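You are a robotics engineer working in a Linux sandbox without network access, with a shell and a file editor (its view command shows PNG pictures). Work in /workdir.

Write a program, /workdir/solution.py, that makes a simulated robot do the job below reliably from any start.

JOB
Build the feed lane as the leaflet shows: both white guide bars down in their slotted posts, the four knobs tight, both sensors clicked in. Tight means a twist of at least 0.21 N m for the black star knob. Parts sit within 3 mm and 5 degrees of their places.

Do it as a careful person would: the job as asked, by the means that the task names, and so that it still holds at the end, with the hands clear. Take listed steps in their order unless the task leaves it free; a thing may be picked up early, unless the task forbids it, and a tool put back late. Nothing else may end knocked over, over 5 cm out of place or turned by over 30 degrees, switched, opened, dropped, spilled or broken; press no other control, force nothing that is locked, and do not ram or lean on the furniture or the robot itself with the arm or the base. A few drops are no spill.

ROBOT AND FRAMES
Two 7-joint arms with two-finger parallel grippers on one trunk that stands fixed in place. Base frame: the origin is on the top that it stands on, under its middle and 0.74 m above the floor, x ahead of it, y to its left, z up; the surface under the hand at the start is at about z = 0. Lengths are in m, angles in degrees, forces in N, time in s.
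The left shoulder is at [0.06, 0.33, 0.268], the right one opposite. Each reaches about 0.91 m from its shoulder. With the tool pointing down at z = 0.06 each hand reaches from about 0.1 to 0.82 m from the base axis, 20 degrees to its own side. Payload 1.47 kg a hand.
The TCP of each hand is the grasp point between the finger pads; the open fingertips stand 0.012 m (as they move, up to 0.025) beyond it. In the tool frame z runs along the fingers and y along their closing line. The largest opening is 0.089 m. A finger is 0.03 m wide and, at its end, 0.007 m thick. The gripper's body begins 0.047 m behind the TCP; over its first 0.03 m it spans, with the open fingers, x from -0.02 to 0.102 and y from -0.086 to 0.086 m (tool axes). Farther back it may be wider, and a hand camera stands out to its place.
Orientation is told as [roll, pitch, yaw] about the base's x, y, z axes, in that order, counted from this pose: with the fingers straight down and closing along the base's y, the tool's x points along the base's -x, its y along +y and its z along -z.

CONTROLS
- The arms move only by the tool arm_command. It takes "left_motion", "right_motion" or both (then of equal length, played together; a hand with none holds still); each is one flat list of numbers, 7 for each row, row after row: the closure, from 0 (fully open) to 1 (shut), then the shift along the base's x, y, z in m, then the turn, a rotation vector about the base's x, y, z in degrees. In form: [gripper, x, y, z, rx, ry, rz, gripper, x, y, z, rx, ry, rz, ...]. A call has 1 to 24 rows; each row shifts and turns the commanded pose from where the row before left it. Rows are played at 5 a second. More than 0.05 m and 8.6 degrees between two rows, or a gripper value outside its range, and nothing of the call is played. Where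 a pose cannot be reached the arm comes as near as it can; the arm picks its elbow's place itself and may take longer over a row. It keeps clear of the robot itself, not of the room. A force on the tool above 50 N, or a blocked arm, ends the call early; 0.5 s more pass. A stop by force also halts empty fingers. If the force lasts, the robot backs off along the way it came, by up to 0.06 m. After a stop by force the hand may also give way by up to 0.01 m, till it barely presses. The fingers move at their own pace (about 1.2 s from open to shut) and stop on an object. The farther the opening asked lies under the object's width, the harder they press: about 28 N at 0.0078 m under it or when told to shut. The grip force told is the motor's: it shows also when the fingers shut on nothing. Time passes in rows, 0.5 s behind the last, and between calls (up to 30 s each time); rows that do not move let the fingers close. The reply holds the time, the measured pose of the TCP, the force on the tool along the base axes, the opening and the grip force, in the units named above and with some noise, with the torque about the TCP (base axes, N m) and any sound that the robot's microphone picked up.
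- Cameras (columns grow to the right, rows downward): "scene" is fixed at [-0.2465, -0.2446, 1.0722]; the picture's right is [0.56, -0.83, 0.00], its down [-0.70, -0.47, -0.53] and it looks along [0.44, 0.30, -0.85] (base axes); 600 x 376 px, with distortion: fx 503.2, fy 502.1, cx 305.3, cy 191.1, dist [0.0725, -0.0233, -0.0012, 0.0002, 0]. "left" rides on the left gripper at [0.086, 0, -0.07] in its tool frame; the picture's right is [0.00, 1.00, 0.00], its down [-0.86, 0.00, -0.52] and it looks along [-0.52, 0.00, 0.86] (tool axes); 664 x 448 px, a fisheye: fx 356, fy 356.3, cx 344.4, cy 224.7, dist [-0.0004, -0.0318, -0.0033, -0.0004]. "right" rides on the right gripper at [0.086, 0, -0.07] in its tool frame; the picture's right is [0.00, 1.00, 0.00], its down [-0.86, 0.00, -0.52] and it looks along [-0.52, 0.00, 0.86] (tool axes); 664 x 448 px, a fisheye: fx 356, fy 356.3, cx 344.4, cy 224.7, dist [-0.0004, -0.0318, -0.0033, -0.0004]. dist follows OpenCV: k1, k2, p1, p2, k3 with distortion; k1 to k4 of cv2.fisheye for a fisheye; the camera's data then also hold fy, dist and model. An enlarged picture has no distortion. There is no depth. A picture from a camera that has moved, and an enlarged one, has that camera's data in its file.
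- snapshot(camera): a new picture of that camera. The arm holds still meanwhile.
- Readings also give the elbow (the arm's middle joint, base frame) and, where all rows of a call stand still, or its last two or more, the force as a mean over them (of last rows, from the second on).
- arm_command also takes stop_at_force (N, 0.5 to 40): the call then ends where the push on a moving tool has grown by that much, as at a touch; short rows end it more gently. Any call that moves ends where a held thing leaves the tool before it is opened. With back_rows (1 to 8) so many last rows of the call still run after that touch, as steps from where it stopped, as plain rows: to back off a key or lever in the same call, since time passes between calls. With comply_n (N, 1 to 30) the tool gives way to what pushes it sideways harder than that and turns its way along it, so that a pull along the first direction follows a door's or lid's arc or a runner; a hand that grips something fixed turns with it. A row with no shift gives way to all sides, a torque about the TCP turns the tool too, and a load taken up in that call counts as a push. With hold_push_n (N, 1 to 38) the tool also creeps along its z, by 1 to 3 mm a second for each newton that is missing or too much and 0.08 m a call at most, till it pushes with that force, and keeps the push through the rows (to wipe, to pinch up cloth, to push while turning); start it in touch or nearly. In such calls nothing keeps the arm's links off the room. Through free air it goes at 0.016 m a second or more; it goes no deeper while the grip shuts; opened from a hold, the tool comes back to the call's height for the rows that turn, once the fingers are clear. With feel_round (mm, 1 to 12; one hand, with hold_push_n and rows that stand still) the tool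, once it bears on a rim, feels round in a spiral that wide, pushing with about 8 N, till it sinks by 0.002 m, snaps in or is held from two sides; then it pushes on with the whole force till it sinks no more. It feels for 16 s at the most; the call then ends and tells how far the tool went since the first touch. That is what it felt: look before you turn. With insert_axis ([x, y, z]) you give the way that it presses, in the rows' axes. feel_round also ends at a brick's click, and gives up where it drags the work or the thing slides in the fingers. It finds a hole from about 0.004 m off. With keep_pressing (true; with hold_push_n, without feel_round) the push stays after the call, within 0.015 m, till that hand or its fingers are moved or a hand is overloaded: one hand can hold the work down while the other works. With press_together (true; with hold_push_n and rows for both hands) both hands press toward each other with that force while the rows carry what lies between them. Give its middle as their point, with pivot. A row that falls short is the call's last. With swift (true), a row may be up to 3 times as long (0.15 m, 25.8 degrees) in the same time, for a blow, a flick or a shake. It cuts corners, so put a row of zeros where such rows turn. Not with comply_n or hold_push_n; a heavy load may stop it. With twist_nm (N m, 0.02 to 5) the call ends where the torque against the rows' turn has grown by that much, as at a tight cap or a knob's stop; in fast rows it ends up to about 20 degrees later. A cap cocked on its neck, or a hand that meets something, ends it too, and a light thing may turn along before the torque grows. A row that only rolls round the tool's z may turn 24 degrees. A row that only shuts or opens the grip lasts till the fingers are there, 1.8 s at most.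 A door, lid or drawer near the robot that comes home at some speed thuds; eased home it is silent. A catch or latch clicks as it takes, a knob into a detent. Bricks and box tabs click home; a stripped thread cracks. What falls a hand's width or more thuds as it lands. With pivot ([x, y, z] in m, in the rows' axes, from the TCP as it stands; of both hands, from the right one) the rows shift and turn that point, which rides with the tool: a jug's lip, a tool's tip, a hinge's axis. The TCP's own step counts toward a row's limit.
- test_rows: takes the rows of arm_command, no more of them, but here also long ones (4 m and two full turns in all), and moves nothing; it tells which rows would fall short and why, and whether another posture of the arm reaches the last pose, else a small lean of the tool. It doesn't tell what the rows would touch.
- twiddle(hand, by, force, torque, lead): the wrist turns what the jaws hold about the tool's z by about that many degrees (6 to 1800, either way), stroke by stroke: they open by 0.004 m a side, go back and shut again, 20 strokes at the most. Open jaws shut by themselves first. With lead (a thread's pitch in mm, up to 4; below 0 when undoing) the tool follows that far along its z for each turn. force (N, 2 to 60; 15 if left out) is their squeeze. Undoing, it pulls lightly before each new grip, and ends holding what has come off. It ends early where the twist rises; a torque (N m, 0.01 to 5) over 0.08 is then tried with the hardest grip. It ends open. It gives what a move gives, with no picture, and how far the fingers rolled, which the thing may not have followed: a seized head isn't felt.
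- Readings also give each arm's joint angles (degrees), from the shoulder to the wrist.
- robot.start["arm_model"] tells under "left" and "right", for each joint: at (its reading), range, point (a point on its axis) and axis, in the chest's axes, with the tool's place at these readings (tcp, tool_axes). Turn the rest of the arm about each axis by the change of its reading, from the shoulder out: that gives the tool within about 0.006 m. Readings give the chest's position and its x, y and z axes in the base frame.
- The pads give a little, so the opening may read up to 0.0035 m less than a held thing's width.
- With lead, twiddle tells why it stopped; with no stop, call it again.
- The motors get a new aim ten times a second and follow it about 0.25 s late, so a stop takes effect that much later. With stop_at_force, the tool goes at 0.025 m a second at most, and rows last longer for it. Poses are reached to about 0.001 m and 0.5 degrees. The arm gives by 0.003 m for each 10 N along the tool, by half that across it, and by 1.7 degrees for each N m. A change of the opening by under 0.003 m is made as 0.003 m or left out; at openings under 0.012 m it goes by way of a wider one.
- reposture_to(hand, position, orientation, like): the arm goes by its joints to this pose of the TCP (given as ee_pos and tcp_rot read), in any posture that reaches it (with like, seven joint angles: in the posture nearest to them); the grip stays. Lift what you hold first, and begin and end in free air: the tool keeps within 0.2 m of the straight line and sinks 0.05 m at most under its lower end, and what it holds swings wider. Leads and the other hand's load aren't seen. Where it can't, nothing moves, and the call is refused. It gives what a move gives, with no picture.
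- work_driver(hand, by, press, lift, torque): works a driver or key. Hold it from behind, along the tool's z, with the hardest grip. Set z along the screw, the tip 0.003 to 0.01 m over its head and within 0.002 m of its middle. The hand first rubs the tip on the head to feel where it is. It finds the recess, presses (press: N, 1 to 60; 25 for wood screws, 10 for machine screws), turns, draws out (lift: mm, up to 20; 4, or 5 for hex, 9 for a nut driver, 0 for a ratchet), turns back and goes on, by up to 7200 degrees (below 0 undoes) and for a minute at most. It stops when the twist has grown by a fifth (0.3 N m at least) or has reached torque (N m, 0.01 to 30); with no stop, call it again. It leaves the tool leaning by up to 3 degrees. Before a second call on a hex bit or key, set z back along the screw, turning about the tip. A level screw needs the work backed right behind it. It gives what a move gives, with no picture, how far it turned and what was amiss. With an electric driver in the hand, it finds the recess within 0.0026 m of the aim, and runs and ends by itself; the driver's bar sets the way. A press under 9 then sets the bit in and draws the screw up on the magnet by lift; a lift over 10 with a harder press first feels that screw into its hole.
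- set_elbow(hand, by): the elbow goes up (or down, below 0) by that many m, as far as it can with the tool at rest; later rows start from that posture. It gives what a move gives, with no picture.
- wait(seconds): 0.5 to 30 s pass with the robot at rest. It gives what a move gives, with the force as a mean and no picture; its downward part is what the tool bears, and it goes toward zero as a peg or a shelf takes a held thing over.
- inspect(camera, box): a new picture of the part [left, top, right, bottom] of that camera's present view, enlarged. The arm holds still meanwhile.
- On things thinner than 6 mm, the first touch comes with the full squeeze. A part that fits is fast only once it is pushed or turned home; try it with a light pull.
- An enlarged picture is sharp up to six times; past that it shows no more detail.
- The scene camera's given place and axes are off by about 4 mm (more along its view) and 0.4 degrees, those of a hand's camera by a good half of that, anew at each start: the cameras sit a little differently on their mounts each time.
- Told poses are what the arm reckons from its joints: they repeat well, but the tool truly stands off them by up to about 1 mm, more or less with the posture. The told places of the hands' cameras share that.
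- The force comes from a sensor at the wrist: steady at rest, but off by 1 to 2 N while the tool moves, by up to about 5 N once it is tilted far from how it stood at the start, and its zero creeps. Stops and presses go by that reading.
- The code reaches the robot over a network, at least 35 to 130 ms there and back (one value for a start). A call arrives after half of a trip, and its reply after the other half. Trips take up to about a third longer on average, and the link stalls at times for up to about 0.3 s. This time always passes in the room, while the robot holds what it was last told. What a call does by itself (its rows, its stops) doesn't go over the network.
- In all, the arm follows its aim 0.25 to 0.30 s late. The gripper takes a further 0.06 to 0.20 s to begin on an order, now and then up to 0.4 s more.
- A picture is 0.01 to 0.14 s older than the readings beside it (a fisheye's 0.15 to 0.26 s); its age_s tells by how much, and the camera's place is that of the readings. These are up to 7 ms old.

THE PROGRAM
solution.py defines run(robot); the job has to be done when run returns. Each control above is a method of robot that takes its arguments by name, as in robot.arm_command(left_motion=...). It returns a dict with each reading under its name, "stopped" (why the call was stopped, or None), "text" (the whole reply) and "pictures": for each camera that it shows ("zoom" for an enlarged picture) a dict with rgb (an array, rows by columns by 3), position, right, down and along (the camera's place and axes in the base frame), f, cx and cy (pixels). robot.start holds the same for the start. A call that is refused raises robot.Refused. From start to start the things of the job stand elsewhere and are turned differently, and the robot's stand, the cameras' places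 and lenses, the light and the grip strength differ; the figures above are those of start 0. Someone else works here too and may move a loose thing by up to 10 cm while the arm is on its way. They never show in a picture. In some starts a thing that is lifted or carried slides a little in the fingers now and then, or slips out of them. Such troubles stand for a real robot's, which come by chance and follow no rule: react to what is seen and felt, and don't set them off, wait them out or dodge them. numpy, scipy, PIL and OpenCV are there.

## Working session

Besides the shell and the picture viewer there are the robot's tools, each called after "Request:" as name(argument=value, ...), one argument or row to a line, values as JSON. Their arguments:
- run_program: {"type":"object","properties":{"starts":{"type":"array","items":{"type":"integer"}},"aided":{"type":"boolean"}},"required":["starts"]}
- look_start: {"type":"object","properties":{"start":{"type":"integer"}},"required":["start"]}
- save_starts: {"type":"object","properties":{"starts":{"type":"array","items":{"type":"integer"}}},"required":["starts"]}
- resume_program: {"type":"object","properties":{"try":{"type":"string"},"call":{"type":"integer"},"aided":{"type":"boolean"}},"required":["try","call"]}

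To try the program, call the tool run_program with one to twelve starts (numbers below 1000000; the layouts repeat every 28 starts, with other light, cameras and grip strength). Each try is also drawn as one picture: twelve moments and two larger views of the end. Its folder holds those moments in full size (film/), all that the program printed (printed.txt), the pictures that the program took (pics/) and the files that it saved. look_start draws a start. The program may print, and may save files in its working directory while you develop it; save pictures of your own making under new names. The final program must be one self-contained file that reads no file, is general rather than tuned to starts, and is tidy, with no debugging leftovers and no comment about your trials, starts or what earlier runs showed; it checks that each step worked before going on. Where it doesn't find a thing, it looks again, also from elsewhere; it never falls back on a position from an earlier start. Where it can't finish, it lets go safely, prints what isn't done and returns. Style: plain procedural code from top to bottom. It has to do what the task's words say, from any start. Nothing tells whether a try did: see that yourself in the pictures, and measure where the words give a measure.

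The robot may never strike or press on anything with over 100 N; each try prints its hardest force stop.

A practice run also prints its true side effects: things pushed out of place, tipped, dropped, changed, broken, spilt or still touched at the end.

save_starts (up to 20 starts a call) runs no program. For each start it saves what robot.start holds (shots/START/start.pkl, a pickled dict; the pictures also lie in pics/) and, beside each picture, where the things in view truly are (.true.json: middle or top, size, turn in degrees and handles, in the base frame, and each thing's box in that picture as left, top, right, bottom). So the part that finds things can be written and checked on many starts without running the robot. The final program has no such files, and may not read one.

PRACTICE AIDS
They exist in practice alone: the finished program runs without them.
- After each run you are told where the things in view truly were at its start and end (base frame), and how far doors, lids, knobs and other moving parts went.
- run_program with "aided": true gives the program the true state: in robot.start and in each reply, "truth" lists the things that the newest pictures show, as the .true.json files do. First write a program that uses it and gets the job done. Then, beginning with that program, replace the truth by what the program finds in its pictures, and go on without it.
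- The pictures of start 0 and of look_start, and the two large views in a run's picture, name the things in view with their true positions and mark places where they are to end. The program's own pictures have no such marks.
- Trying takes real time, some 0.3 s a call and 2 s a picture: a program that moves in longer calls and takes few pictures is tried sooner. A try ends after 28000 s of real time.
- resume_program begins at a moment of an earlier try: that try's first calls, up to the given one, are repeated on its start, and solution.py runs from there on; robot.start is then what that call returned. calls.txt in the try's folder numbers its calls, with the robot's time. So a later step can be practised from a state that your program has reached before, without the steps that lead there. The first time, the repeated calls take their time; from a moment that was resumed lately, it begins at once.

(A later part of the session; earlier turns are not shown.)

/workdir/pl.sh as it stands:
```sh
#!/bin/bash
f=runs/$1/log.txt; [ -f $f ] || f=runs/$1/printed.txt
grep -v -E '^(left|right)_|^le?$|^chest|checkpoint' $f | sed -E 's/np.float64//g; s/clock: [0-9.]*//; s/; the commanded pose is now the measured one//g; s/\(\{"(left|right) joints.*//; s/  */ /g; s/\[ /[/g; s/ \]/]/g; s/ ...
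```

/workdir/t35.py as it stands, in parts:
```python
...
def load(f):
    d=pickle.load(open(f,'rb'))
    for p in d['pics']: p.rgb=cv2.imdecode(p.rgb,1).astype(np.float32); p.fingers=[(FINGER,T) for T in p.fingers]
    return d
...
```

```bash
cd /workdir; cat src/g_parts.py src/f_find.py
```

```text
# ------------------------------------------------------------------ keeping track of the parts

COUNTS = {"bar": 2, "strip": 2, "bridge": 2, "block": 1, "holder": 1, "post": 4, "sensor": 2, "knob": 4}
# The least colour score and edge support at which a thing counts as seen.
BELIEF = {"bar": (0.55, 0.55), "strip": (0.6, 0.55), "bridge": (0.5, 0.5), "block": (0.5, 0.45),
          "holder": (0.6, 0.46), "post": (0.5, 0.38), "sensor": (0.65, 0.1), "knob": (0.72, 0.25)}
LAYER = 0.16        # nothing on the bench but the leaflet is higher


def held_by(part):
    return next((hand for hand in HANDS if cell.held[hand] is part), None)


def place_of(part):
    return tcp(held_by(part)) @ part.grip if held_by(part) else part.pose


def known_things(*without):
    return [(PLATE, cell.plate), (LEAFLET, cell.leaflet)] + \
        [(SHAPES[part.kind], place_of(part)) for part in cell.parts if not any(part is w for w in without)]


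def obstacles(without=None):
    return cell.fixed + [(part.pose, SHAPES[part.kind].half) for part in cell.parts
                         if part is not without and not held_by(part)]


def travel_boxes():
    return [cell.fixed[0], box((-0.3, -2, 0), (1, 2, LAYER))]


def corners_of(kind, T):
    return carry(T, BOX_CORNERS * SHAPES[kind].half)


def filling(kind):
    """Spheres that fill a thing, in its own frame."""
    half = SHAPES[kind].half
    radius = half.min()
    steps = [np.linspace(radius - h, h - radius, int(np.ceil((h - radius) / radius)) + 1) for h in half]
    points = np.stack(np.meshgrid(*steps), axis=-1).reshape(-1, 3)
    return np.c_[points, np.full(len(points), radius)]


def load_spheres(kind, grip):
    spheres = filling(kind)
    return np.c_[carry(grip, spheres[:, :3]), spheres[:, 3]]


def present_gripper(hand):
    part = cell.held[hand]
    return hand_spheres(finger_gap(hand), load_spheres(part.kind, part.grip) if part else None)


def room_for(kind, T, boxes):
    """The gap between a thing at pose T and the nearest of the boxes."""
    spheres = filling(kind)
    return (box_gaps(carry(T, spheres[:, :3]), boxes) - spheres[:, 3]).min()


def loose(kind=None):
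    return [part for part in cell.parts if part.seat is None and not held_by(part) and kind in (None, part.kind)]


def forget(part):
    """Drops a part from what is known; the next search begins where it was."""
    cell.lost[part.kind], cell.lost_at = place_of(part), place_of(part)[:2, 3] - cell.plate[:2, 3]
    cell.parts = [p for p in cell.parts if p is not part]
    cell.held = {hand: None if held is part else held for hand, held in cell.held.items()}


def rest_spread(kind, T, slack):
    """How far a resting thing's pose may be from the expected one; what has fallen on the plate may lie askew."""
    lift, tilt = (0.004, 4) if over_plate(T[:3, 3]) else (0.0008, 1.5) if fallen(kind, T) else (0.0005, 0.2)
    return slack, slack, lift, tilt, tilt, 1 + 30 * slack / SHAPES[kind].span


def candidates(picture, kind, closer=None):
    """The things of one kind that the picture shows and that are not known yet."""
    form, things = SHAPES[kind], known_things()
    slack = 0.002 + 0.003 * picture.pose[2, 3]
    for found in suggestions(picture, kind, things):
        best, fits = max(score for score, _ in found), []
        for score, T in found:
            # The plate's pockets shine like a fallen post.
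            least = 0.72 if kind == "post" and (fallen(kind, T) or over_plate(T[:3, 3])) else BELIEF[kind][0]
            if score > max(best - 0.3 if kind == "sensor" else best - 0.2, least):
                fit = refit(form, seated_in_holder(kind, T, picture), [closer or picture], things, rest_spread(kind, T, slack), 12)
                fit.score = score
                boxes = [(p.pose, SHAPES[p.kind].half) for p in loose() if (kind, p.kind) != ("sensor", "holder")]
                most_doubt, most_overlap = (0.002, 0.008) if over_plate(T[:3, 3]) else (0.0012, 0.004)
                if fit.support > BELIEF[kind][1] and max(fit.doubt[:2]) < most_doubt and \
                        room_for(kind, fit.pose, boxes + cell.fixed) > -most_overlap:
                    fits.append(fit)
        if fits:
            fit = max(fits, key=lambda fit: fit.support + 0.5 * fit.score)
            fit.pose = as_toppled(kind, fit.pose)
            yield fit


def as_toppled(kind, T):
    """Of the poses in which a fallen post or block looks the same, the one with its top away from where it was lost."""
    if kind == "knob" or not fallen(kind, T):
        return T
    away = T[:3, 3] - carry(cell.lost[kind], (0, 0, -0.05))
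    return max((T @ pose(turn=(turn, 0, 0)) for turn in range(0, 360, 180 if kind == "post" else 90)),
               key=lambda A: A[:2, 2] @ away[:2])


def seated_in_holder(kind, T, picture):
    """A sensor that stands in the holder is higher than on the bench, so nearer to the camera."""
    for holder in loose("holder") if kind == "sensor" and T[2, 2] > 0.9 else ():
        if room_for(kind, T, [(holder.pose, SHAPES["holder"].half)]) < -0.013:
            toward = picture.pose[:3, 3] - carry(T, (0, 0, 0.02))
            return nudged(T, toward / toward[2] * 0.005)
    return T


def notice(picture):
    """Adds the things that are new in the picture."""
    for kind in COUNTS:
        for fit in candidates(picture, kind):
            log("new", kind, fit.pose[:3, 3], fit.score, fit.support)  # dbg
            doubtful = kind == "sensor" or kind in cell.lost and (SHAPES[kind].falls or over_plate(fit.pose[:3, 3]))
            cell.parts.append(SimpleNamespace(kind=kind, pose=fit.pose, seat=None, fast=False, sure=not doubtful))


def make_sure(part):
    """Looks straight down on a part whose way of lying a far view does not tell."""
    def middle(T):
        return outline_points(part.kind, T)[1].mean(axis=0)

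    picture = view_from_above(middle(part.pose), 0.3)
    forget(part)
    if picture:
        around = max(SHAPES[part.kind].span, 0.05) * BOX_CORNERS[:4] * (1, 1, 0)
        for fit in candidates(picture, part.kind, enlargement(picture.hand, middle(part.pose) + around)):
            if norm((middle(fit.pose) - middle(part.pose))[:2]) < 0.05:
                log("sure", part.kind, fit.pose[:3, 3], fit.pose[:3, 2], fit.score, fit.support)  # dbg
                cell.parts.append(SimpleNamespace(kind=part.kind, pose=fit.pose, seat=None, fast=False, sure=True))
        notice(picture)


def missing():
    return [kind for kind, count in COUNTS.items() if sum(part.kind == kind for part in cell.parts) < count]


def survey(wanted, everywhere=True):
    """Looks where a thing was lost, then over the whole bench, then again from other places,
    until all things of the wanted kinds are known."""
    first = [(0.18, 0.15), (0.25, 0.42), (0.05, 0.42), (-0.12, 0.42), (-0.12, 0.15),
             (-0.12, -0.15), (0.18, -0.15), (0.25, -0.42), (0.05, -0.42), (-0.12, -0.42)]
    further = [(x, side * y) for side in (1, -1) for y in (0.0, 0.28, 0.55) for x in (0.3, 0.12, -0.03, -0.2)]
    views = [] if cell.lost_at is None else [(*cell.lost_at, 0.4)] + [(*(cell.lost_at + 0.08 * c), 0.34) for c in CORNERS]
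    views += [(*p, 0.48) for p in first if everywhere] + [(*p, 0.34) for p in further if everywhere]
    for view in views + [None]:
        for part in loose():
            if not part.sure and part.kind in wanted and not (view and set(missing()) & set(wanted)):
                make_sure(part)
        if not view or not set(missing()) & set(wanted):
            break
        picture = view_from_above(carry(cell.plate, (*view[:2], 0)), view[2])
        if picture:
            keep([picture], "survey", "plate", cell.plate)  # dbg
            notice(picture)
    cell.lost, cell.lost_at = {kind: T for kind, T in cell.lost.items() if kind in missing()}, None


def calibrate():
    """Finds how each hand's camera sits on its mount by looking at the plate from several sides."""
    for hand, side in zip(HANDS, (1, -1)):
        pictures = []
        for y, yaw in ((0.13, -70), (0.13, 70), (0.0, 0), (-0.13, 0)):
            point = carry(cell.plate, (0, side * y, PLATE_TOP))
            if aim_camera(hand, point, 0.33, yaws_near(yaw)[:5]):
                around = np.vstack([BOX_CORNERS[:4] * (0.085, 0.08, 0), BOX_CORNERS[4:] * (0.055, 0.04, 0.13)])
                pictures.append(enlargement(hand, point + around))
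        cell.mount[hand], plate, used = solve_mount(pictures)
        log("mount", hand, cell.mount[hand][:3, 3] * 1000, plate[:3, 3], used)  # dbg
        if used < 2:
            raise Trouble(f"the {hand} camera could not be calibrated")
        set_plate(plate)


# ------------------------------------------------------------------ finding things

BOX_CORNERS = np.array([(x, y, z) for z in (-1, 1) for x, y in CORNERS])
TOP_VIEW = 520      # pixels across a picture that is redrawn as seen straight down, 45 degrees to each side


def to_top_view(eye, points):
    rays = np.asarray(points) - eye
    return (rays[..., :2] / np.maximum(-rays[..., 2:], 0.005) + 1) * TOP_VIEW / 2


def paint(mask, pixels, value):
    cv2.fillConvexPoly(mask, cv2.convexHull(np.round(16 * np.clip(pixels, -9999, 9999)).astype(np.int32)), value, shift=4)


def colour_maps(picture):
    """The picture redrawn as seen straight down: where each colour is, judged against the brown
    of the bench, and where the robot leaves the view free."""
    eye = picture.pose[:3, 3]
    slopes = np.arange(TOP_VIEW) * 2 / TOP_VIEW - 1
    ground = eye + eye[2] * np.dstack([*np.meshgrid(slopes, slopes), np.full((TOP_VIEW, TOP_VIEW), -1)])
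    pixels = project(picture, ground)
    free = (sample(np.ones(picture.rgb.shape[:2], np.float32), pixels) > 0.99).astype(np.uint8)
    for *middle, radius in picture.spheres:
        if norm(middle - eye) > radius + 0.014 and middle[2] < eye[2] - radius:
            paint(free, to_top_view(eye, middle + 1.1 * radius * BALL), 0)
    for form, T in picture.fingers:
        paint(free, to_top_view(eye, carry(T, BOX_CORNERS * form.half)), 0)
    free &= ((ground[..., :2] > cell.bench[0] - 0.03) & (ground[..., :2] < cell.bench[1] + 0.02)).all(axis=2)
    red, green, blue = np.log(sample(cv2.GaussianBlur(picture.rgb, (0, 0), 0.6), pixels) + 4).transpose(2, 0, 1)
    tones = np.dstack([red - blue, green - (red + blue) / 2, (red + green + blue) / 3])
    brown = tones[(free > 0) & (np.abs(tones[..., 0] - 0.5) < 0.4) & (np.abs(tones[..., 1]) < 0.15)]
    if len(brown) < 2000:
        return {}, free
    brown = brown[brown[:, 0] > np.percentile(brown[:, 0], 80) - 0.14]
    warm, green, light = (tones - np.median(brown, axis=0)).transpose(2, 0, 1)
    grey = (warm > -0.8) & (warm < -0.15) & (np.abs(green) < 0.2)
    brass = (warm > 0.3) & (green > 0.15)
    pale = (warm > -0.8) & (np.abs(green) < 0.2) & (light > 0) & (warm < -0.15 + 0.2 * np.maximum(light - 0.4, 0))
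    return {"green": (green > 0.3) & (warm < 0.2), "blue": (warm < -0.9) & (green < 0.3), "red": (warm > 0.5) & (green < -0.3),
            "orange": (warm > 0.75) & (green > -0.3) & ~brass, "brass": brass, "grey": grey, "light": pale,
            "dark": grey & (light < 0.3) | brass}, free


BALL = unit(np.vstack([BOX_CORNERS, np.eye(3), -np.eye(3)]).astype(float))


def fallen(kind, T):
    """Whether a thing at pose T has to be stood up before it can be fitted."""
    return kind != "sensor" and T[2, 2] < 0.9


def outline_points(kind, T):
    """Points that span a thing, and points that span the piece of it which is sure to show its colour."""
    if kind == "sensor":
        cap = [(*p, z) for p in circle(0, 0, 0.0105)[::3] for z in (0.002, 0.027)]
        return carry(T, cap + [(*p, -0.027) for p in circle(0, 0, 0.0105)[::3]]), carry(T, cap)
    if kind == "knob":
        steps = ((0.0155, 0), (0.0155, 0.011), (0.01, -0.012))[:3 if fallen(kind, T) else 2]
        points = carry(T, [(*p, z) for radius, z in steps for p in circle(0, 0, radius)[::3]])
        return points, points
    corners = carry(T, BOX_CORNERS * SHAPES[kind].half)
    corners[:, 2] = np.maximum(corners[:, 2], 0)
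    return corners, corners[np.argsort(corners[:, 2])[4:]] if kind in ("post", "bar") else corners


def match_outline(kind, T, eye, evidence, window):
    """Slides a thing's outline, as seen at pose T, over a window of the evidence (1 for its colour,
    -1 for another, 0 for unknown); gives the best score and pose."""
    whole, sure = (to_top_view(eye, p) for p in outline_points(kind, T))
    corner = np.floor(whole.min(axis=0)) - 5
    masks = np.zeros((2, *(np.ceil(whole.max(axis=0)) + 6 - corner).astype(int)[::-1]), np.uint8)
    paint(masks[0], whole - corner, 1)
    paint(masks[1], sure - corner, 1)
    ring = cv2.dilate(masks[0], np.ones((9, 9), np.uint8)) - masks[0]
    template = (masks[1] / max(masks[1].sum(), 1) - ring / ring.sum()).astype(np.float32) / 2
    size = tuple(int(v) for v in np.array(template.shape[::-1]) + 2 * window)
    patch = cv2.warpAffine(evidence, np.c_[np.eye(2), window - corner], size)
    _, score, _, at = cv2.minMaxLoc(cv2.matchTemplate(patch, template, cv2.TM_CCORR))
    return score, nudged(T, (*((np.array(at) - window) * 2 / TOP_VIEW * (eye[2] - outline_points(kind, T)[1][:, 2].mean())), 0))


def over_plate(point):
    return (np.abs(carry(inv(cell.plate), point)[:2]) < PLATE.half[:2]).all()


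def suggestions(picture, kind, things):
    """For each patch of the right colour that no known thing explains: poses worth a closer test."""
    if picture.colours is None:
        picture.colours = colour_maps(picture)
    form, eye, (colours, free) = SHAPES[kind], picture.pose[:3, 3], picture.colours
    if not colours:
        return
    free, bare = free.copy(), free.copy()
    for known, T in things:
        outline = to_top_view(eye, np.maximum(carry(T, BOX_CORNERS * (known.half + 0.002)), (-9, -9, 0)))
        paint(bare, outline, 0)
        if form.colour in ("dark", "grey") or known.colour not in ("dark", "grey"):
            paint(free, outline, 0)
    evidence = np.where(colours[form.colour], free, -1.0 * free).astype(np.float32)
    count, _, boxes, middles = cv2.connectedComponentsWithStats(
        cv2.morphologyEx((evidence > 0).astype(np.uint8), cv2.MORPH_OPEN, np.ones((3, 3), np.uint8)))
    for box, middle in zip(boxes[1:], middles[1:]):
        found = []
        for rest in form.rests + form.falls * (kind in cell.lost):
            sure = outline_points(kind, rest)[1]
            ray = np.array([*(middle * 2 / TOP_VIEW - 1), -1])
            spot = eye + (eye[2] - sure[:, 2].mean()) * ray
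            area = cv2.contourArea(cv2.convexHull(to_top_view(eye, sure - sure.mean(axis=0) + spot).astype(np.float32)))
            on_plate = kind != "plate" and over_plate(spot)
            if box[4] < 0.3 * area or on_plate and kind not in cell.lost:
                continue
            spot -= on_plate * ray * (BAR_TOP if kind == "bridge" else PLATE_TOP)
            span, sectors, step = (1, 1, 1) if form.spins and abs(rest[2, 2]) > 0.9 else YAW_SEARCH.get(kind, (180, 1, 4))
            window = int(min(max(box[2:4]) / 3 + 6, 60))
            for sector in np.arange(0, span, step).reshape(sectors, -1):
                turned = [flat(yaw=yaw) @ rest for yaw in sector]
                tries = [match_outline(kind, nudged(T, spot - outline_points(kind, T)[1].mean(axis=0)), eye, evidence, window)
                         for T in turned]
                score, T = match_outline(kind, max(tries, key=lambda t: t[0])[1], eye, evidence, 6)
                if kind == "sensor" or kind == "knob" and fallen(kind, T):      # its metal end tells which way it lies
                    points, metal = (HUB, colours["brass"]) if kind == "knob" else (STEM, colours["grey"] | colours["light"])
                    score += 0.3 * sample(np.where(metal, bare, -0.5 * bare), to_top_view(eye, carry(T, points))[None]).mean()
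                found.append((score, T))
        found = [(score, T) for score, T in found if score > 0.45]
        if found:
            yield found


STEM = np.array([(0, y, z) for y in np.linspace(-0.006, 0.006, 5) for z in np.linspace(-0.025, -0.006, 8)])
HUB = np.array([(*p, -0.0095) for p in circle(0, 0, 0.0075)])
YAW_SEARCH = {"post": (360, 4, 6), "sensor": (360, 24, 15), "knob": (360, 12, 15), "block": (180, 1, 6)}


def refit(form, T, pictures, things, spread=(0.003, 0.003, 0.0005, 0.2, 0.2, 3), starts=24, frame=None):
    """The pose near T at which the shape fits the pictures best. The spread of the shifts and turns
    counts along the axes of `frame`; if there is none, along the base's axes through T."""
    frame = pose(T[:3, 3]) if frame is None else frame
    reach = 2.5 * (max(spread[:3]) + np.radians(max(spread[3:])) * min(form.span, 0.05) / 2)
    spread, fits = [*spread, 8][:7 if form.spins and len(form.spins) > 1 else 6], []
    for spin in form.spins or (0,):
        def place(v):
            return frame @ pose(v[:3], v[3:6]) @ inv(frame) @ T @ flat(yaw=spin + v[6:].sum())

        fits.append(fit_edges(form, pictures, place, spread, reach, things, starts))
    fit = max(fits, key=lambda f: f.support)
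    if form.spins:
        fit.pose[:3, :3] = Rotation.align_vectors([fit.pose[:3, 2]], [T[:3, 2]])[0].as_matrix() @ T[:3, :3]
    return fit


def aim_camera(hand, point, distance, yaws):
    """Brings the hand's camera to where it sees the point from above; tells whether it could."""
    outward = (point - cell.arms[hand].points[0]) * (1, 1, 0)
    side = np.cross((0, 0, 1), unit(outward)) * (1 if norm(outward) < 0.4 else -1)
    boxes, routes = [(T, half + TRAVEL_ROOM) for T, half in travel_boxes()], []
    for slant, yaw in product((0, 15, 30), yaws):
        T = pose(point, slant * side) @ flat(yaw=yaw) @ DOWN @ pose((0.2 * distance - 0.086, 0, 0.07 - distance))
        route = plan_route(hand, SimpleNamespace(poses=[T], tool=T, gap=finger_gap(hand), boxes=boxes))
        if route:
            middles, radii, owner = body_spheres(hand, route.way[:1], HOUSING)
            body = np.vstack([np.c_[middles[0], radii][owner < 7], other_spheres(hand, movable=True)])
            if not behind_spheres(point + 0.03 * BOX_CORNERS[:4], lens_at(hand, T).pose[:3, 3], body).any():
                routes.append(route)
                if route.cost < 1:
                    break
    for route in sorted((route for route in routes if route.cost < 5), key=lambda route: route.cost)[:2]:
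        try:
            go_to(route, beads(point, route.move.tool[:3, 3], 0.07))
        except Trouble:
            continue
        play(hand, still(hand))
        return True
    return False


def yaws_near(yaw):
    return yaw + np.array([0, 40, -40, 80, -80, 130, -130, 180])


def present_yaw(hand):
    return yaw_of(tcp(hand) @ DOWN)


def hands_by_nearness(point):
    return sorted(HANDS, key=lambda hand: norm(point - cell.arms[hand].points[0]))


def view_from_above(point, distance):
    for hand in hands_by_nearness(point):
        if aim_camera(hand, point, distance, yaws_near(present_yaw(hand))):
            return snapshot(hand)
    return None


def box(low, high):
    return pose(np.add(low, high) / 2), np.subtract(high, low) / 2


def find_plate():
    """Finds the base plate, and from it the bench, the walls and the leaflet's stand."""
    for x, y in ((0.27, 0.0), (0.3, 0.15), (0.3, -0.15), (0.2, 0.0), (0.35, 0.3), (0.35, -0.3)):
        picture = view_from_above(np.array([x, y, 0]), 0.5)
        for found in suggestions(picture, "plate", []) if picture else ():
            fit = refit(PLATE, max(found, key=lambda f: f[0])[1], [picture], [], (0.004, 0.004, 0.002, 0.3, 0.3, 2), 60)
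            if fit.support > 0.25:
                set_plate(fit.pose)
                return
    raise Trouble("the base plate was not found")


def set_plate(T):
    x, y = T[:2, 3]
    cell.plate = flat(x, y, 0, np.degrees(np.arctan(T[1, 0] / T[0, 0])))
    cell.bench = np.array([(x - 0.37, y - 0.65), (x + 0.43, y + 0.65)])
    cell.wall_x, cell.wall_y = x + 0.445, y - 0.695
    cell.leaflet = pose((x + 0.227, y, 0), (0, 29.5, 0)) @ pose((0.07, 0, 0.158))
    cell.fixed = [(cell.leaflet, LEAFLET.half), (raised(cell.plate, PLATE_TOP / 2), PLATE.half * (1, 1, 0.5))]
    cell.fixed += [(cell.plate @ pose((*c, STUD_TOP / 2)), np.array([0.004, 0.004, STUD_TOP / 2])) for c in STUDS]


def solve_mount(pictures):
    """How the camera truly sits on its mount, and where the plate is, from pictures of the plate
    that were taken with the hand turned different ways."""
    def expected(values, picture):
        return picture.pose @ inv(pose(values[:3], values[3:6])) @ inv(picture.pose) @ \
            nudged(cell.plate, (*values[6:8], 0), (0, 0, values[8]))

    def misfit(values):
        errors = [values[:3] / 0.003, values[3:6] / 0.25]
        for picture, T in fits:
            below, E = picture.pose[:3, 3] * (1, 1, 0), expected(values, picture)
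            errors += [(carry(E @ inv(T), below) - below) / 0.0003, turn_between(T, E) / 0.06]
        return np.concatenate(errors)

    values = np.zeros(9)
    for spread, tries in ((0.003, 80), (0.001, 30)):
        fits = [refit(PLATE, expected(values, p), [p], [], [spread] * 3 + [100 * spread] * 3, tries) for p in pictures]
        fits = [(p, fit.pose) for p, fit in zip(pictures, fits) if fit.support > max(0.4, 0.8 * max(f.support for f in fits))]
        values = least_squares(misfit, values, loss="soft_l1", x_scale=[0.001] * 3 + [0.1] * 3 + [0.001, 0.001, 0.1]).x
    return pose(values[:3], values[3:6]), nudged(cell.plate, (*values[6:8], 0), (0, 0, values[8])), len(fits)
```

```bash
cd /workdir; cat src/d_models.py src/e_see.py; cat dbg.py
```

```text
# ------------------------------------------------------------------ the things' shapes

def rectangle(x, y, half_x, half_y):
    return np.array([(-1, -1), (1, -1), (1, 1), (-1, 1)]) * (half_x, half_y) + (x, y)


def circle(x, y, radius, lobes=0.0):
    angles = np.linspace(0, 2 * np.pi, 36, endpoint=False)
    return (radius + lobes * np.cos(6 * angles))[:, None] * np.c_[np.cos(angles), np.sin(angles)] + (x, y)


def edge(a, b):
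    """Samples along an edge: place, step to the next sample, and a normal that stays zero
    for an edge which is seen from every side."""
    count = int(norm(np.subtract(b, a)) / 0.00203) + 1
    step = np.subtract(b, a) / count
    return np.c_[a + (np.arange(count)[:, None] + 0.5) * step, np.tile(step, (count, 1)), np.zeros((count, 3))]


def rim(outline, z):
    return np.vstack([edge((*a, z), (*b, z)) for a, b in zip(outline, np.roll(outline, -1, axis=0))])


def uprights(outline, low, high):
    return np.vstack([edge((*corner, low), (*corner, high)) for corner in outline])


def flanks(x, y, radius, low, high):
    """The two lines that outline a cylinder; they are moved out to its sides for each view."""
    lines = [edge((x, y, low), (x, y, high)) for _ in range(2)]
    lines[0][:, 6], lines[1][:, 6] = radius, -radius
    return np.vstack(lines)


def prism(outline, low, high):
    """A convex solid as planes (normal, offset), slightly shrunk so as not to hide its own edges."""
    normals = unit((np.roll(outline, -1, axis=0) - outline) @ [[0, -1], [1, 0]])
    planes = np.c_[normals, np.zeros(len(outline)), (normals * outline).sum(axis=1)]
    return np.vstack([planes, (0, 0, 1, high), (0, 0, -1, -low)]) - (0, 0, 0, 0.0001)


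def cuboid(half):
    outline = rectangle(0, 0, *half[:2])
    return [rim(outline, half[2]), rim(outline, -half[2]), uprights(outline, -half[2], half[2])], \
           [prism(outline, -half[2], half[2])]


def shape(half, colour, edges, solids, rests=None, falls=(), spins=None):
    """`rests` are the poses in which it lies about, `falls` those in which it may also land; a round thing
    has `spins`, the turns about its z that are worth trying."""
    edges = np.vstack(edges)
    return SimpleNamespace(half=np.array(half), colour=colour, edges=edges, solids=solids, spins=spins,
                           rests=rests or [flat(z=half[2])], falls=list(falls), span=norm(edges[:, :3], axis=1).max() + 0.015)


def lying(height, turn):
    return pose((0, 0, height), turn)


PLATE_TOP, POCKET_FLOOR, BAR_TOP, STUD_TOP = 0.016, 0.011, 0.114, 0.145
CORNERS = rectangle(0, 0, 1, 1)
STUDS = CORNERS * (0.052, 0.166)


def plate_shape():
    outlines = [rectangle(*c, 0.0178, 0.0208) for c in CORNERS * (0.052, 0.159)]
    outlines += [rectangle(x, 0, 0.0098, 0.1208) for x in (-0.02, 0.02)]
    outlines += [rectangle(0, -0.165, 0.0278, 0.0118), rectangle(0, 0, 0.0819, 0.1999)]
    edges = [rim(o, PLATE_TOP) for o in outlines] + [rim(circle(*c, 0.0047), 0.0189) for c in CORNERS * (0.073, 0.191)]
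    for c in STUDS:
        edges += [rim(circle(*c, 0.003), STUD_TOP), flanks(*c, 0.004, 0.127, STUD_TOP - 0.001)]
    solids = [prism(circle(*c, 0.0039)[::3], 0, STUD_TOP - 0.001) for c in STUDS] + [prism(outlines[-1], 0, PLATE_TOP)]
    return shape((0.082, 0.2, PLATE_TOP), "dark", edges, solids, rests=[flat()])


def post_shape(side=0.0132, back=0.0075):
    outline = np.array([(-0.02, -0.017), (0.02, -0.017), (0.02, -side), (back, -side), (back, side), (0.02, side),
                        (0.02, 0.017), (-0.02, 0.017)])
    edges = [rim(o, z) for o in (outline, circle(-0.007, 0, 0.0048)) for z in (-0.0525, 0.0525)]
    walls = [rectangle((back - 0.02) / 2, 0, (back + 0.02) / 2, 0.017)]
    walls += [rectangle(0, s * (0.017 + side) / 2, 0.02, (0.017 - side) / 2) for s in (-1, 1)]
    return shape((0.02, 0.017, 0.0525), "light", edges + [uprights(outline, -0.0525, 0.0525)],
                 [prism(o, -0.0525, 0.0525) for o in walls],
                 falls=[lying(0.02, (0, 90, 0)), lying(0.02, (0, -90, 0)), lying(0.017, (90, 0, 0))])


def knob_shape(hub=0.0103):
    edges = [rim(circle(0, 0, 0.01385, 0.0008), 0.012), rim(circle(0, 0, 0.005)[::6], 0.012)]
    edges += [rim(circle(0, 0, 0.0157, 0.0008), z) for z in (0.0098, -0.0027)] + [flanks(0, 0, 0.0162, -0.0027, 0.0098)]
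    edges += [rim(circle(0, 0, r), -0.012) for r in (hub, 0.0045)] + [flanks(0, 0, hub, -0.012, -0.005)]
    solids = [prism(circle(0, 0, 0.0162)[::6], -0.0027, 0.0098), prism(circle(0, 0, 0.0146)[::6], -0.0027, 0.012),
              prism(circle(0, 0, hub)[::2], -0.012, 0)]
    return shape((0.0155, 0.0155, 0.012), "dark", edges, solids, spins=(0, 20, 40),
                 falls=[lying(0.014, (90, 0, 0)), lying(0.0143, (65, 0, 0)), lying(0.012, (180, 0, 0))])


def sensor_shape():
    steps = ((0.009, -0.0262, -0.003), (0.013, -0.003, 0.002), (0.0105, 0.002, 0.0262))
    edges = [e for r, low, high in steps[1:]        # the stem mirrors its surroundings and shows no true edges
             for e in (rim(circle(0, 0, r), low), rim(circle(0, 0, r), high), flanks(0, 0, r, low, high))]
    return shape((0.013, 0.013, 0.027), "orange", edges, [prism(circle(0, 0, r)[::2], low, high) for r, low, high in steps],
                 rests=[flat(z=0.027), lying(0.013, (0, 90, 0))], spins=(0,))


def box_shape(half, colour, holes=(), falls=()):
    """A box, with holes (x, y, radius) that go through it from the top."""
    edges, solids = cuboid(half)
    return shape(half, colour, edges + [rim(circle(*h), z) for h in holes for z in (-half[2], half[2])], solids, falls=falls)


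PLATE = plate_shape()
LEAFLET = box_shape((0.07, 0.222, 0.158), None)
FINGER = box_shape((0.017, 0.007, 0.031), None)
SHAPES = {"plate": PLATE, "post": post_shape(), "knob": knob_shape(), "sensor": sensor_shape(),
          "strip": box_shape((0.12, 0.009, 0.008), "green"), "bar": box_shape((0.1495, 0.0108, 0.049), "light"),
          "block": box_shape((0.0108, 0.0268, 0.0273), "red", falls=[lying(0.011, (0, 90, 0))]),
          "bridge": box_shape((0.022, 0.07, 0.006), "blue", [(0, -0.052, 0.0048), (0, 0.052, 0.0048), (0, 0, 0.0096)]),
          "holder": box_shape((0.046, 0.019, 0.0145), "grey", [(-0.025, 0, 0.01), (0.025, 0, 0.01)])}


# ------------------------------------------------------------------ pictures

def camera_pose(hand, data):
    """The camera's pose; its place is reckoned from the TCP, so that seeing and moving share one frame."""
    T = np.eye(4)
    T[:3] = np.array([data["right"], data["down"], data["along"], carry(tcp(hand), cell.camera_place[hand])]).T
    return T @ cell.mount[hand]


def read_picture(hand, data):
    """A hand camera's picture, with the camera's corrected pose and what of the robot is in the way."""
    gap = finger_gap(hand)
    return SimpleNamespace(
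        hand=hand, rgb=np.asarray(data["rgb"], np.float32), pose=camera_pose(hand, data), tool=tcp(hand),
        f=np.array([data["f"], data.get("fy", data["f"])]), middle=np.array([data["cx"], data["cy"]]),
        fisheye=data.get("dist"), spheres=np.vstack([cell.mast] + [present_spheres(h, False)[0] for h in HANDS]),
        fingers=[(FINGER, tcp(hand) @ pose((0, side * (gap / 2 + 0.006), tip_reach(gap) - 0.029))) for side in (-1, 1)],
        slopes=None, colours=None)


def snapshot(hand):
    return read_picture(hand, cell.robot.snapshot(camera=hand)["pictures"][hand])


def lens_at(hand, tool):
    """The hand's camera as it would stand with the tool at that pose."""
    lens = cell.lens[hand]
    return SimpleNamespace(**{**vars(lens), "pose": tool @ inv(lens.tool) @ lens.pose})


def enlargement(hand, points):
    """An enlarged picture that covers the points."""
    height, width = cell.lens[hand].rgb.shape[:2]
    pixels = np.clip(project(lens_at(hand, tcp(hand)), points), 0, (width, height))
    size = np.clip(np.ptp(pixels, axis=0).max() + 20, 120, height)
    corner = np.clip((pixels.min(axis=0) + pixels.max(axis=0) - size) / 2, 0, (width - size, height - size))
    box = [int(v) for v in (*corner, *(corner + size))]
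    return read_picture(hand, cell.robot.inspect(camera=hand, box=box)["pictures"]["zoom"])


def project(picture, points):
    local = (np.asarray(points) - picture.pose[:3, 3]) @ picture.pose[:3, :3]
    if picture.fisheye is None:
        return local[..., :2] / np.maximum(local[..., 2:], 1e-3) * picture.f + picture.middle
    off = norm(local[..., :2], axis=-1, keepdims=True) + 1e-12
    angle = np.arctan2(off, local[..., 2:])
    bent = np.where(angle < 1.2, angle * np.polyval([*picture.fisheye[::-1], 1], angle ** 2), 9)
    return local[..., :2] / off * bent * picture.f + picture.middle


def sample(image, pixels):
    """The image at pixels (rows x columns x 2); zero outside it."""
    return cv2.remap(image, np.clip(pixels, -9, 9999).astype(np.float32), None, cv2.INTER_LINEAR)


def behind_solid(points, eye, planes):
    """Which points a convex solid hides from the eye."""
    here, there = points @ planes[:, :3].T - planes[:, 3], planes[:, :3] @ eye - planes[:, 3]
    crossing = here / np.where(here == there, 1e-12, here - there)
    enter = np.where(here > 0, np.where(there > 0, 9, crossing), 0).max(axis=1)
    return enter < np.where((here <= 0) & (there > 0), crossing, 1).min(axis=1)


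def behind_spheres(points, eye, spheres):
    spheres = spheres[norm(spheres[:, :3] - eye, axis=1) > spheres[:, 3] + 0.014]
    rays, toward = points - eye, spheres[:, :3] - eye
    along = np.clip(unit(rays) @ toward.T, 0, norm(rays, axis=1, keepdims=True))
    return ((toward ** 2).sum(axis=1) - 2 * along * (unit(rays) @ toward.T) + along ** 2 < spheres[:, 3] ** 2).any(axis=1)


def hidden(points, eye, things):
    """Which points the things, each a (shape, pose), hide from the eye."""
    mask = np.zeros(len(points), bool)
    for form, T in things:
        near = norm(np.cross(unit(points - eye), T[:3, 3] - eye), axis=1) < form.span
        for planes in form.solids if near.any() else ():
            mask[near] |= behind_solid(carry(inv(T), points[near]), carry(inv(T), eye), planes)
    return mask


def visible_edges(picture, form, T, things):
    """Places and steps, in the shape's frame, of the edge samples that the picture can show."""
    eye = picture.pose[:3, 3]
    points, steps, radii = form.edges[:, :3], form.edges[:, 3:6], form.edges[:, 6:7]
    points = points + radii * unit(np.cross(steps, carry(inv(T), eye) - points))
    pixels = project(picture, carry(T, points))
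    keep = ((pixels > 4) & (pixels < np.array(picture.rgb.shape[1::-1]) - 5)).all(axis=1)
    placed = carry(T, points[keep])
    keep[keep] = ~(behind_spheres(placed, eye, picture.spheres) |
                   hidden(placed, eye, [(form, T), *things, *picture.fingers]))
    return points[keep], steps[keep]


def edge_candidates(picture, pixels, normals, reach):
    """Offsets (pixels) and strengths of the clearest brightness or colour steps across each sample."""
    if picture.slopes is None:
        smooth = cv2.GaussianBlur(picture.rgb, (0, 0), 1.0)
        picture.slopes = [cv2.Sobel(smooth, -1, *d, scale=1 / 8) for d in ((1, 0), (0, 1))] + [smooth.mean(axis=2)]
    offsets = np.arange(-reach, reach + 1.0)
    gx, gy, level = (sample(image, pixels[:, None] + offsets[:, None] * normals[:, None]) for image in picture.slopes)
    nx, ny = normals[:, None, None, 0], normals[:, None, None, 1]
    across, along = norm(gx * nx + gy * ny, axis=2), norm(gy * nx - gx * ny, axis=2)
    before, here, after = across[:, :-2], across[:, 1:-1], across[:, 2:]
    contrast = (np.maximum(across - along - 0.5, 0) / (level + 25))[:, 1:-1] * (here > before) * (here >= after)
    where = offsets[1:-1] + np.clip((before - after) / np.minimum(2 * (before - 2 * here + after), -1e-6), -1, 1)
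    best = np.argsort(-contrast, axis=1)[:, :4]
    contrast = np.take_along_axis(contrast, best, axis=1)
    return np.take_along_axis(where, best, axis=1), contrast / (contrast + 0.03)


def measure(form, pictures, place, values, spread, reach, things):
    """For each visible edge sample: how it moves with the values, where steps lie near it (both
    in m), their strengths, the sample's weight and the size of a pixel there."""
    rows = []
    for picture in pictures:
        T = place(values)
        points, steps = visible_edges(picture, form, T, things)
        if not len(points):
            continue
        pixels = project(picture, carry(T, points))
        tangents = project(picture, carry(T, points + steps)) - pixels
        normals = unit(tangents) @ [[0, 1], [-1, 0]]
        grain = norm(carry(T, points) - picture.pose[:3, 3], axis=1) / picture.f[0]
        moves = [((project(picture, carry(place(values + d), points)) - pixels) * normals).sum(axis=1)
                 for d in 0.01 * np.diag(spread)]
        where, strength = edge_candidates(picture, pixels, normals, int(min(reach / np.median(grain), 70)) + 4)
        rows.append((100 * np.transpose(moves) * grain[:, None], where * grain[:, None], strength,
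                     np.minimum(norm(tangents, axis=1) / 5, 1), grain))
    return [np.concatenate(column) for column in zip(*rows)]


def fit_edges(form, pictures, place, spread, reach, things=(), starts=24):
    """Fits values, expected near zero within `spread`, so that the shape at place(values)
    lies on the edges in the pictures. Gives the pose; the support, which is the share of its visible edges that is
    borne out (edges that alone fix a value count more); that share among the edges that fix each value; how much
    edge is borne out in all; and how doubtful each value remains."""
    spread = np.array(spread, float)
    values, support = np.zeros(len(spread)), 0.0
    for reach, starts in ((reach, starts), (reach / 4, 1), (0.0005, 1)):
        seen = measure(form, pictures, place, values, spread, reach, things)
        if not seen or seen[3].sum() < 4:
            return SimpleNamespace(pose=place(values), support=0.0, shares=0 * spread, evidence=0.0, doubt=spread)
        moves, where, strength, weight, grain = seen
        finest = np.maximum(0.7 * grain, 0.00015)
        trust = weight * min(0.3, 60 / weight.sum())
        guesses = cell.rng.normal(size=(starts, len(spread))) * (np.arange(starts) > 0)[:, None]
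        for widths in np.geomspace(reach / 4 / (1 + 2 * (np.arange(starts) % 3)), 0.0001, 10):
            width = np.maximum(widths[:, None], finest)[..., None]
            misses = where - (guesses @ moves.T)[..., None]
            match = strength * np.exp(-0.5 * (misses / width) ** 2)
            share = match / (match.sum(axis=2, keepdims=True) + 0.25) * trust[:, None] / width ** 2
            stiffness = (moves.T * share.sum(axis=2)[:, None]) @ moves + np.eye(len(spread))
            pull = (share * misses).sum(axis=2) @ moves - guesses - values / spread
            guesses = guesses + np.linalg.solve(stiffness, pull[..., None])[..., 0]
        full = (moves.T * trust / finest ** 2) @ moves + np.eye(len(spread))
        leverage = weight * ((moves @ inv(full)) * moves).sum(axis=1) / finest ** 2
        supports = match.max(axis=2) @ (weight / weight.sum() + leverage / leverage.sum()) / 2
        best = np.argmax(supports - 0.002 * ((guesses + values / spread) ** 2).sum(axis=1))
        values, support = values + guesses[best] * spread, supports[best]
    fixing = moves.T ** 2 * trust / finest ** 2
    shares = (fixing @ match[best].max(axis=1) + 1) / (fixing.sum(axis=1) + 1)
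    return SimpleNamespace(pose=place(values), support=support, shares=shares, evidence=match[best].max(axis=1) @ weight,
                           doubt=spread * np.sqrt(np.diag(inv(stiffness[best]))))


# ---- dev harness
import pickle, zlib, base64, traceback
np.set_printoptions(precision=3, suppress=True, linewidth=200)
import builtins, time
DEV = SimpleNamespace(n=0, pics=[], t0=time.time(), keep=True, said=[], file=None, cap=1500)
def log(*a):
    if DEV.file is None: DEV.file = open('log.txt', 'w')
    builtins.print(f"[{DEV.n} {cell.reply.get('clock', 0):.0f}s]", *[np.round(x, 2 if np.abs(x).max() > 1.5 else 3) if isinstance(x, (float, np.ndarray, np.floating)) else x for x in a], flush=True, file=DEV.file)
def dev_print(text):
    log(text); DEV.said.append(f'{DEV.n}:{text}')
def keep(pictures, tag, kind, T):
    if not DEV.keep: return
    out = []
    for p in pictures:
        q = SimpleNamespace(**vars(p)); q.rgb = cv2.imencode('.png', p.rgb.astype(np.uint8))[1]; q.slopes = q.colours = None; q.fingers = [F for _, F in p.fingers]; out.append(q)
    pickle.dump(dict(pics=out, tag=tag, kind=kind, T=T, parts=[dict(kind=p.kind, pose=place_of(p), seat=p.seat, held=held_by(p)) for p in cell.parts], plate=cell.plate), open(f'k_{DEV.n:04d}_{tag}.pkl', 'wb'))
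def extras():
    r = cell.reply
    return {k[-28:]: v for k, v in r.items() if not k.startswith(('left_', 'right_', 'chest', 'head')) and 'allow' not in k and k not in ('clock', 'stopped', 'text', 'pictures', 'truth')} or ''
def checkpoint():
    st = {k: v for k, v in vars(cell).items() if k not in ('robot', 'reply', 'lens')}
    st['lens'] = {h: SimpleNamespace(**{**vars(l), 'rgb': np.zeros(l.rgb.shape[:2], np.uint8), 'fingers': [], 'slopes': None, 'colours': None}) for h, l in cell.lens.items()}
    open(f'state_{DEV.n}.b64', 'wb').write(base64.b64encode(zlib.compress(pickle.dumps(st))))
    log('checkpoint')
class Counted:
    def __init__(self, robot): self.r = robot; self.start = robot.start; self.Refused = robot.Refused
    def __getattr__(self, name):
        f = getattr(self.r, name)
        def g(**k):
            DEV.n += 1
            if DEV.n > DEV.cap: raise SystemError('cap')
            r = f(**k)
            if r.get('stopped') and not {'stop_at_force', 'feel_round', 'torque'} & set(k): log(f'   <{name} stopped: {r["stopped"]}>')
            if name != 'twiddle' and r.get('heard'): log('   <heard', r['heard'], '>')
            DEV.pics.append((DEV.n, name, k, {a: b for a, b in r.items() if a not in ('pictures', 'truth', 'text')}))
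            return r
        return g
real_run = run
def run(robot):
    robot = Counted(robot); globals()['print'] = dev_print
    try:
        if 'STATE' in globals():
            vars(cell).update(pickle.loads(zlib.decompress(base64.b64decode(STATE)))); cell.robot, cell.reply, DEV.n = robot, robot.start, CALL; vars(cell).setdefault('lost_at', None); vars(cell).setdefault('lost', {}); vars(cell).setdefault('heard', ''); vars(cell).setdefault('camera_place', {h: np.array([.086, 0, -.07]) for h in HANDS}); cell.arms = {h: build_arm2(h) for h in HANDS}
            resumed()
        else:
            real_run(robot)
    except Exception:
        log(traceback.format_exc(limit=-6)); DEV.said.append(traceback.format_exc(limit=-2)[-400:])
    log('end', round(time.time() - DEV.t0), 's real', round(time.process_time()), 's cpu')
    pickle.dump(DEV.pics, open('calls.pkl', 'wb'))
    builtins.print(len(DEV.said), 'said;', DEV.n, 'calls;', ' | '.join(t[:70] for t in DEV.said[:-1])[:300], DEV.said[-1:])
def resumed():
    build()

def build_arm2(hand):
    arm = cell.arms[hand]; mirror = np.array([1, -np.sign(arm.points[0][1]), 1])
    groups = [(link, beads(arm.points[0] + mirror * a, arm.points[0] + mirror * b, r)) for link, a, b, r in ARM_CAPSULES]
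    arm.spheres, arm.links = np.vstack([s for _, s in groups]), np.concatenate([[link] * len(s) for link, s in groups])
    return arm
```

```bash
cd /workdir; ./pl.sh 030_start54 | awk -F'[][ ]' '$2>=290' | cut -c1-220 | head -70; ls runs/030_start54 | grep -E 'k_03[0-9][0-9]|state' | tr '\n' ' '
```

```text
[291 460s] grip 34.0 [.082 -.558 -1.098] [-.8 -.23 -.21]
[293 461s] <arm_command stopped: stopped in row 11 (left hand): the held thing left the tool>
[293 461s] <heard thud >
[293 464s] SHORT [-5.8 -40 -.8 141.4 -.4 78.6 -93.5] [-.352 .046 -.087] [-.3 -.6 -.3] {'heard': 'thud', 'topped in row 11 (left hand)': 'the held thing left the tool'}
[293 464s] Trouble: stopped in row 11 (left hand): the held thing left the tool.
[298 470s] new post [.339 .36 .052] .725 .641
[314 487s] new post [.339 .359 .052] .714 .587
[318 491s] sure post [.338 .36 .052] [-.001 .001 1.] .717 .627
[318 491s] plan post left [.338 .36 .052] 3 .058 2.72
[323 502s] locate post [-1.107 -.952 -.221] [-.07 .027 -.032] .589 [.7 .624] [.366 .184 .734]
[325 503s] locate post [.636 .983 .426] [-.182 -.046 -.175] .678 [.793 .64] [.102 .046 .213]
[329 510s] grip 34.0 [-.184 .012 .104] [-.69 -.31 .11]
[331 512s] <arm_command stopped: stopped in row 7 (left hand): the held thing left the tool>
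[331 513s] SHORT [-8.8 -38.7 2 152.2 1.6 66.2 85.6] [.7 -.61 -71.95] [-.2 -.6 -.2] {'stopped in row 7 (left hand)': 'the held thing left the tool'}
[331 513s] Trouble: stopped in row 7 (left hand): the held thing left the tool.
[339 521s] new post [.338 .361 .052] .683 .667
[343 524s] new post [.337 .373 .052] .766 .38
[347 528s] Stopped: no further post is to be seen.
[352 538s] Not fitted: 1 of 4 posts, 2 of 2 bars, 2 of 2 bridges, 4 of 4 knobs, 2 of 2 sensors.
[352 538s] end 694 s real 61 s cpu
k_0305_survey.pkl k_0308_survey.pkl k_0311_survey.pkl k_0314_survey.pkl k_0323_locate.pkl k_0325_locate.pkl k_0336_survey.pkl k_0339_survey.pkl state_118.b64 state_149.b64 state_175.b64 state_219.b64 state_253.b64 state_281.b64 state_295.b64 state_333.b64 state_84.b64 
```

```bash
cd /workdir; cat kv.py; cat rs.py; ls runs/030_start54 | head -30; ls runs/030_start54/pics | tail -12; python3 - <<'E'
import pickle
c=pickle.load(open('runs/030_start54/calls.pkl','rb'))
for n,name,a,r in c:
    if 331<=n<=348: print(n,name,{k:(v if not k.endswith('motion') else len(v)//7) for k,v in a.items() if k not in('like','orientation')}, r.get('left_ee_pos'), r.get('left_tcp_rot'))
E
```

```text
from devp import *
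import glob, sys
def kload(f):
    k=pickle.load(open(f,'rb'))
    for p in k['pics']:
        p.rgb=cv2.imdecode(p.rgb,1).astype(np.float32); p.fingers=[(FINGER,T) for T in p.fingers]
    return k
def kthings(k,skip=None): return [(PLATE,k['plate'])]+[(SHAPES[p['kind']],p['pose']) for p in k['parts'] if not (skip and p['held'])]
def kview(run,n,which=-1,scale=1,gain=1.3):
    fs=sorted(glob.glob(f'runs/{run}/k_{n:04d}_*.pkl')); ks=[kload(f) for f in fs]; p=ks[0]['pics'][which]
    things=[(SHAPES[q['kind']],q['pose']) for q in ks[-1]['parts'] if norm(q['pose'][:3,3]-ks[0]['T'][:3,3])>0.02 or len(ks)>1 and not q['held']]
    im=cv2.resize(np.clip(p.rgb*gain,0,255).astype(np.uint8),None,fx=scale,fy=scale,interpolation=cv2.INTER_CUBIC)
    for k in ks:
        th=things+[(SHAPES[j['kind']],j['T']) for j in ks if j is not k]
        pts,_=visible_edges(p,SHAPES[k['kind']],k['T'],th)
        for u,v in (project(p,carry(k['T'],pts))+0.5)*scale-0.5: cv2.circle(im,(int(round(u*16)),int(round(v*16))),10,(0,255,255) if k['kind']=='plate' else (255,0,255),-1,cv2.LINE_AA,4)
    cv2.putText(im,f'{run} {n} {ks[0]["tag"]}',(5,20),0,0.6,(255,255,0),1)
    return im
if __name__=='__main__':
    fake(0); ims=[]
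    for a in sys.argv[2:]:
        n,w=(a.split(':')+['-1'])[:2]; ims.append(kview(sys.argv[1],int(n),int(w)))
    print([i.shape for i in ims]); show(ims,'m1.png',int(os.environ.get('COLS',3)))
from kv import *
import zlib,base64,re
def restore(run,n,hold=None):
    s=int(run.split('start')[1]); fake(s%28 if s%28<14 else 0)
    cs=sorted(int(re.findall(r'state_(\d+)',f)[0]) for f in glob.glob(f'runs/{run}/state_*.b64')); c=max(x for x in cs if x<=n)
    st=pickle.loads(zlib.decompress(base64.b64decode(open(f'runs/{run}/state_{c}.b64').read()))); lens=cell.lens; vars(cell).update(st)
    cell.arms={h:build_arm2(h) for h in HANDS}
    C={c[0]:c for c in pickle.load(open(f'runs/{run}/calls.pkl','rb'))}
    while 'left_ee_pos' not in C[n][3]: n-=1
    cell.reply=C[n][3]; cell.aim={h:tcp(h) for h in HANDS}
    if hold:
        h,kind=hold; p=min(loose(kind),key=lambda p:norm(p.pose[:2,3]-tcp(h)[:2,3])); cell.held[h]=p
        p.grasp=min(seat_grasps(kind),key=lambda g:apart(p.pose@g.tool,tcp(h))[1]); p.grip=inv(p.grasp.tool)
    return C
calls.pkl
calls.txt
film
film.png
k_0041_survey.pkl
k_0044_survey.pkl
k_0047_survey.pkl
k_0050_survey.pkl
k_0054_survey.pkl
k_0058_survey.pkl
k_0063_survey.pkl
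k_0066_survey.pkl
k_0069_survey.pkl
k_0072_survey.pkl
k_0075_survey.pkl
k_0091_locate.pkl
k_0093_locate.pkl
k_0098_locate.pkl
k_0105_grip.pkl
k_0105_plate.pkl
k_0118_after.pkl
k_0118_plate.pkl
k_0123_locate.pkl
k_0125_locate.pkl
k_0130_locate.pkl
k_0137_grip.pkl
k_0137_plate.pkl
k_0149_after.pkl
k_0149_plate.pkl
k_0153_locate.pkl
379_left.json
379_left.png
382_left.json
382_left.png
385_left.json
385_left.png
386_zoom.json
386_zoom.png
389_left.json
389_left.png
390_zoom.json
390_zoom.png
331 arm_command {'left_motion': 11} [0.3385, 0.3608, 0.2174] [0.3, -0.2, -86.6]
332 arm_command {'left_motion': 4} [0.3386, 0.3609, 0.2174] [0.1, -0.2, -86.6]
333 arm_command {'right_motion': 4} [0.3386, 0.3609, 0.2175] [0.1, -0.2, -86.6]
334 reposture_to {'hand': 'left', 'position': [0.3395019179066954, 0.3544933958798891, 0.3299999999999996]} [0.3396, 0.3543, 0.3304] [0.1, 0.1, -86.6]
335 arm_command {'left_motion': 1} [0.3397, 0.3543, 0.3301] [0.0, 0.0, -86.6]
336 snapshot {'camera': 'left'} None None
337 reposture_to {'hand': 'left', 'position': [0.260099088744409, 0.2626291877193769, 0.27000000000000024]} [0.2599, 0.2622, 0.2692] [0.0, 0.2, -86.7]
338 arm_command {'left_motion': 1} [0.2603, 0.2624, 0.2697] [-0.1, 0.1, -86.6]
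339 snapshot {'camera': 'left'} None None
340 reposture_to {'hand': 'left', 'position': [0.33932233418242563, 0.33516577790152696, 0.33484867327753864]} [0.3395, 0.3352, 0.3345] [-0.1, 0.0, -86.6]
341 arm_command {'left_motion': 1} [0.3395, 0.3354, 0.3345] [0.0, 0.1, -86.6]
342 snapshot {'camera': 'left'} None None
343 inspect {'camera': 'left', 'box': [248, 0, 448, 200]} None None
344 reposture_to {'hand': 'left', 'position': [0.3387861602409213, 0.3473027354588864, 0.3349706650824029]} [0.3388, 0.3473, 0.3346] [0.0, 0.0, -86.6]
345 arm_command {'left_motion': 1} [0.3388, 0.3472, 0.3345] [0.0, 0.1, -86.6]
346 snapshot {'camera': 'left'} None None
347 inspect {'camera': 'left', 'box': [248, 0, 448, 199]} None None
348 reposture_to {'hand': 'left', 'position': [0.3491697107699367, 0.3639753575909328, 0.42999999999999994]} [0.3492, 0.3644, 0.4307] [0.1, 0.0, -86.6]
```

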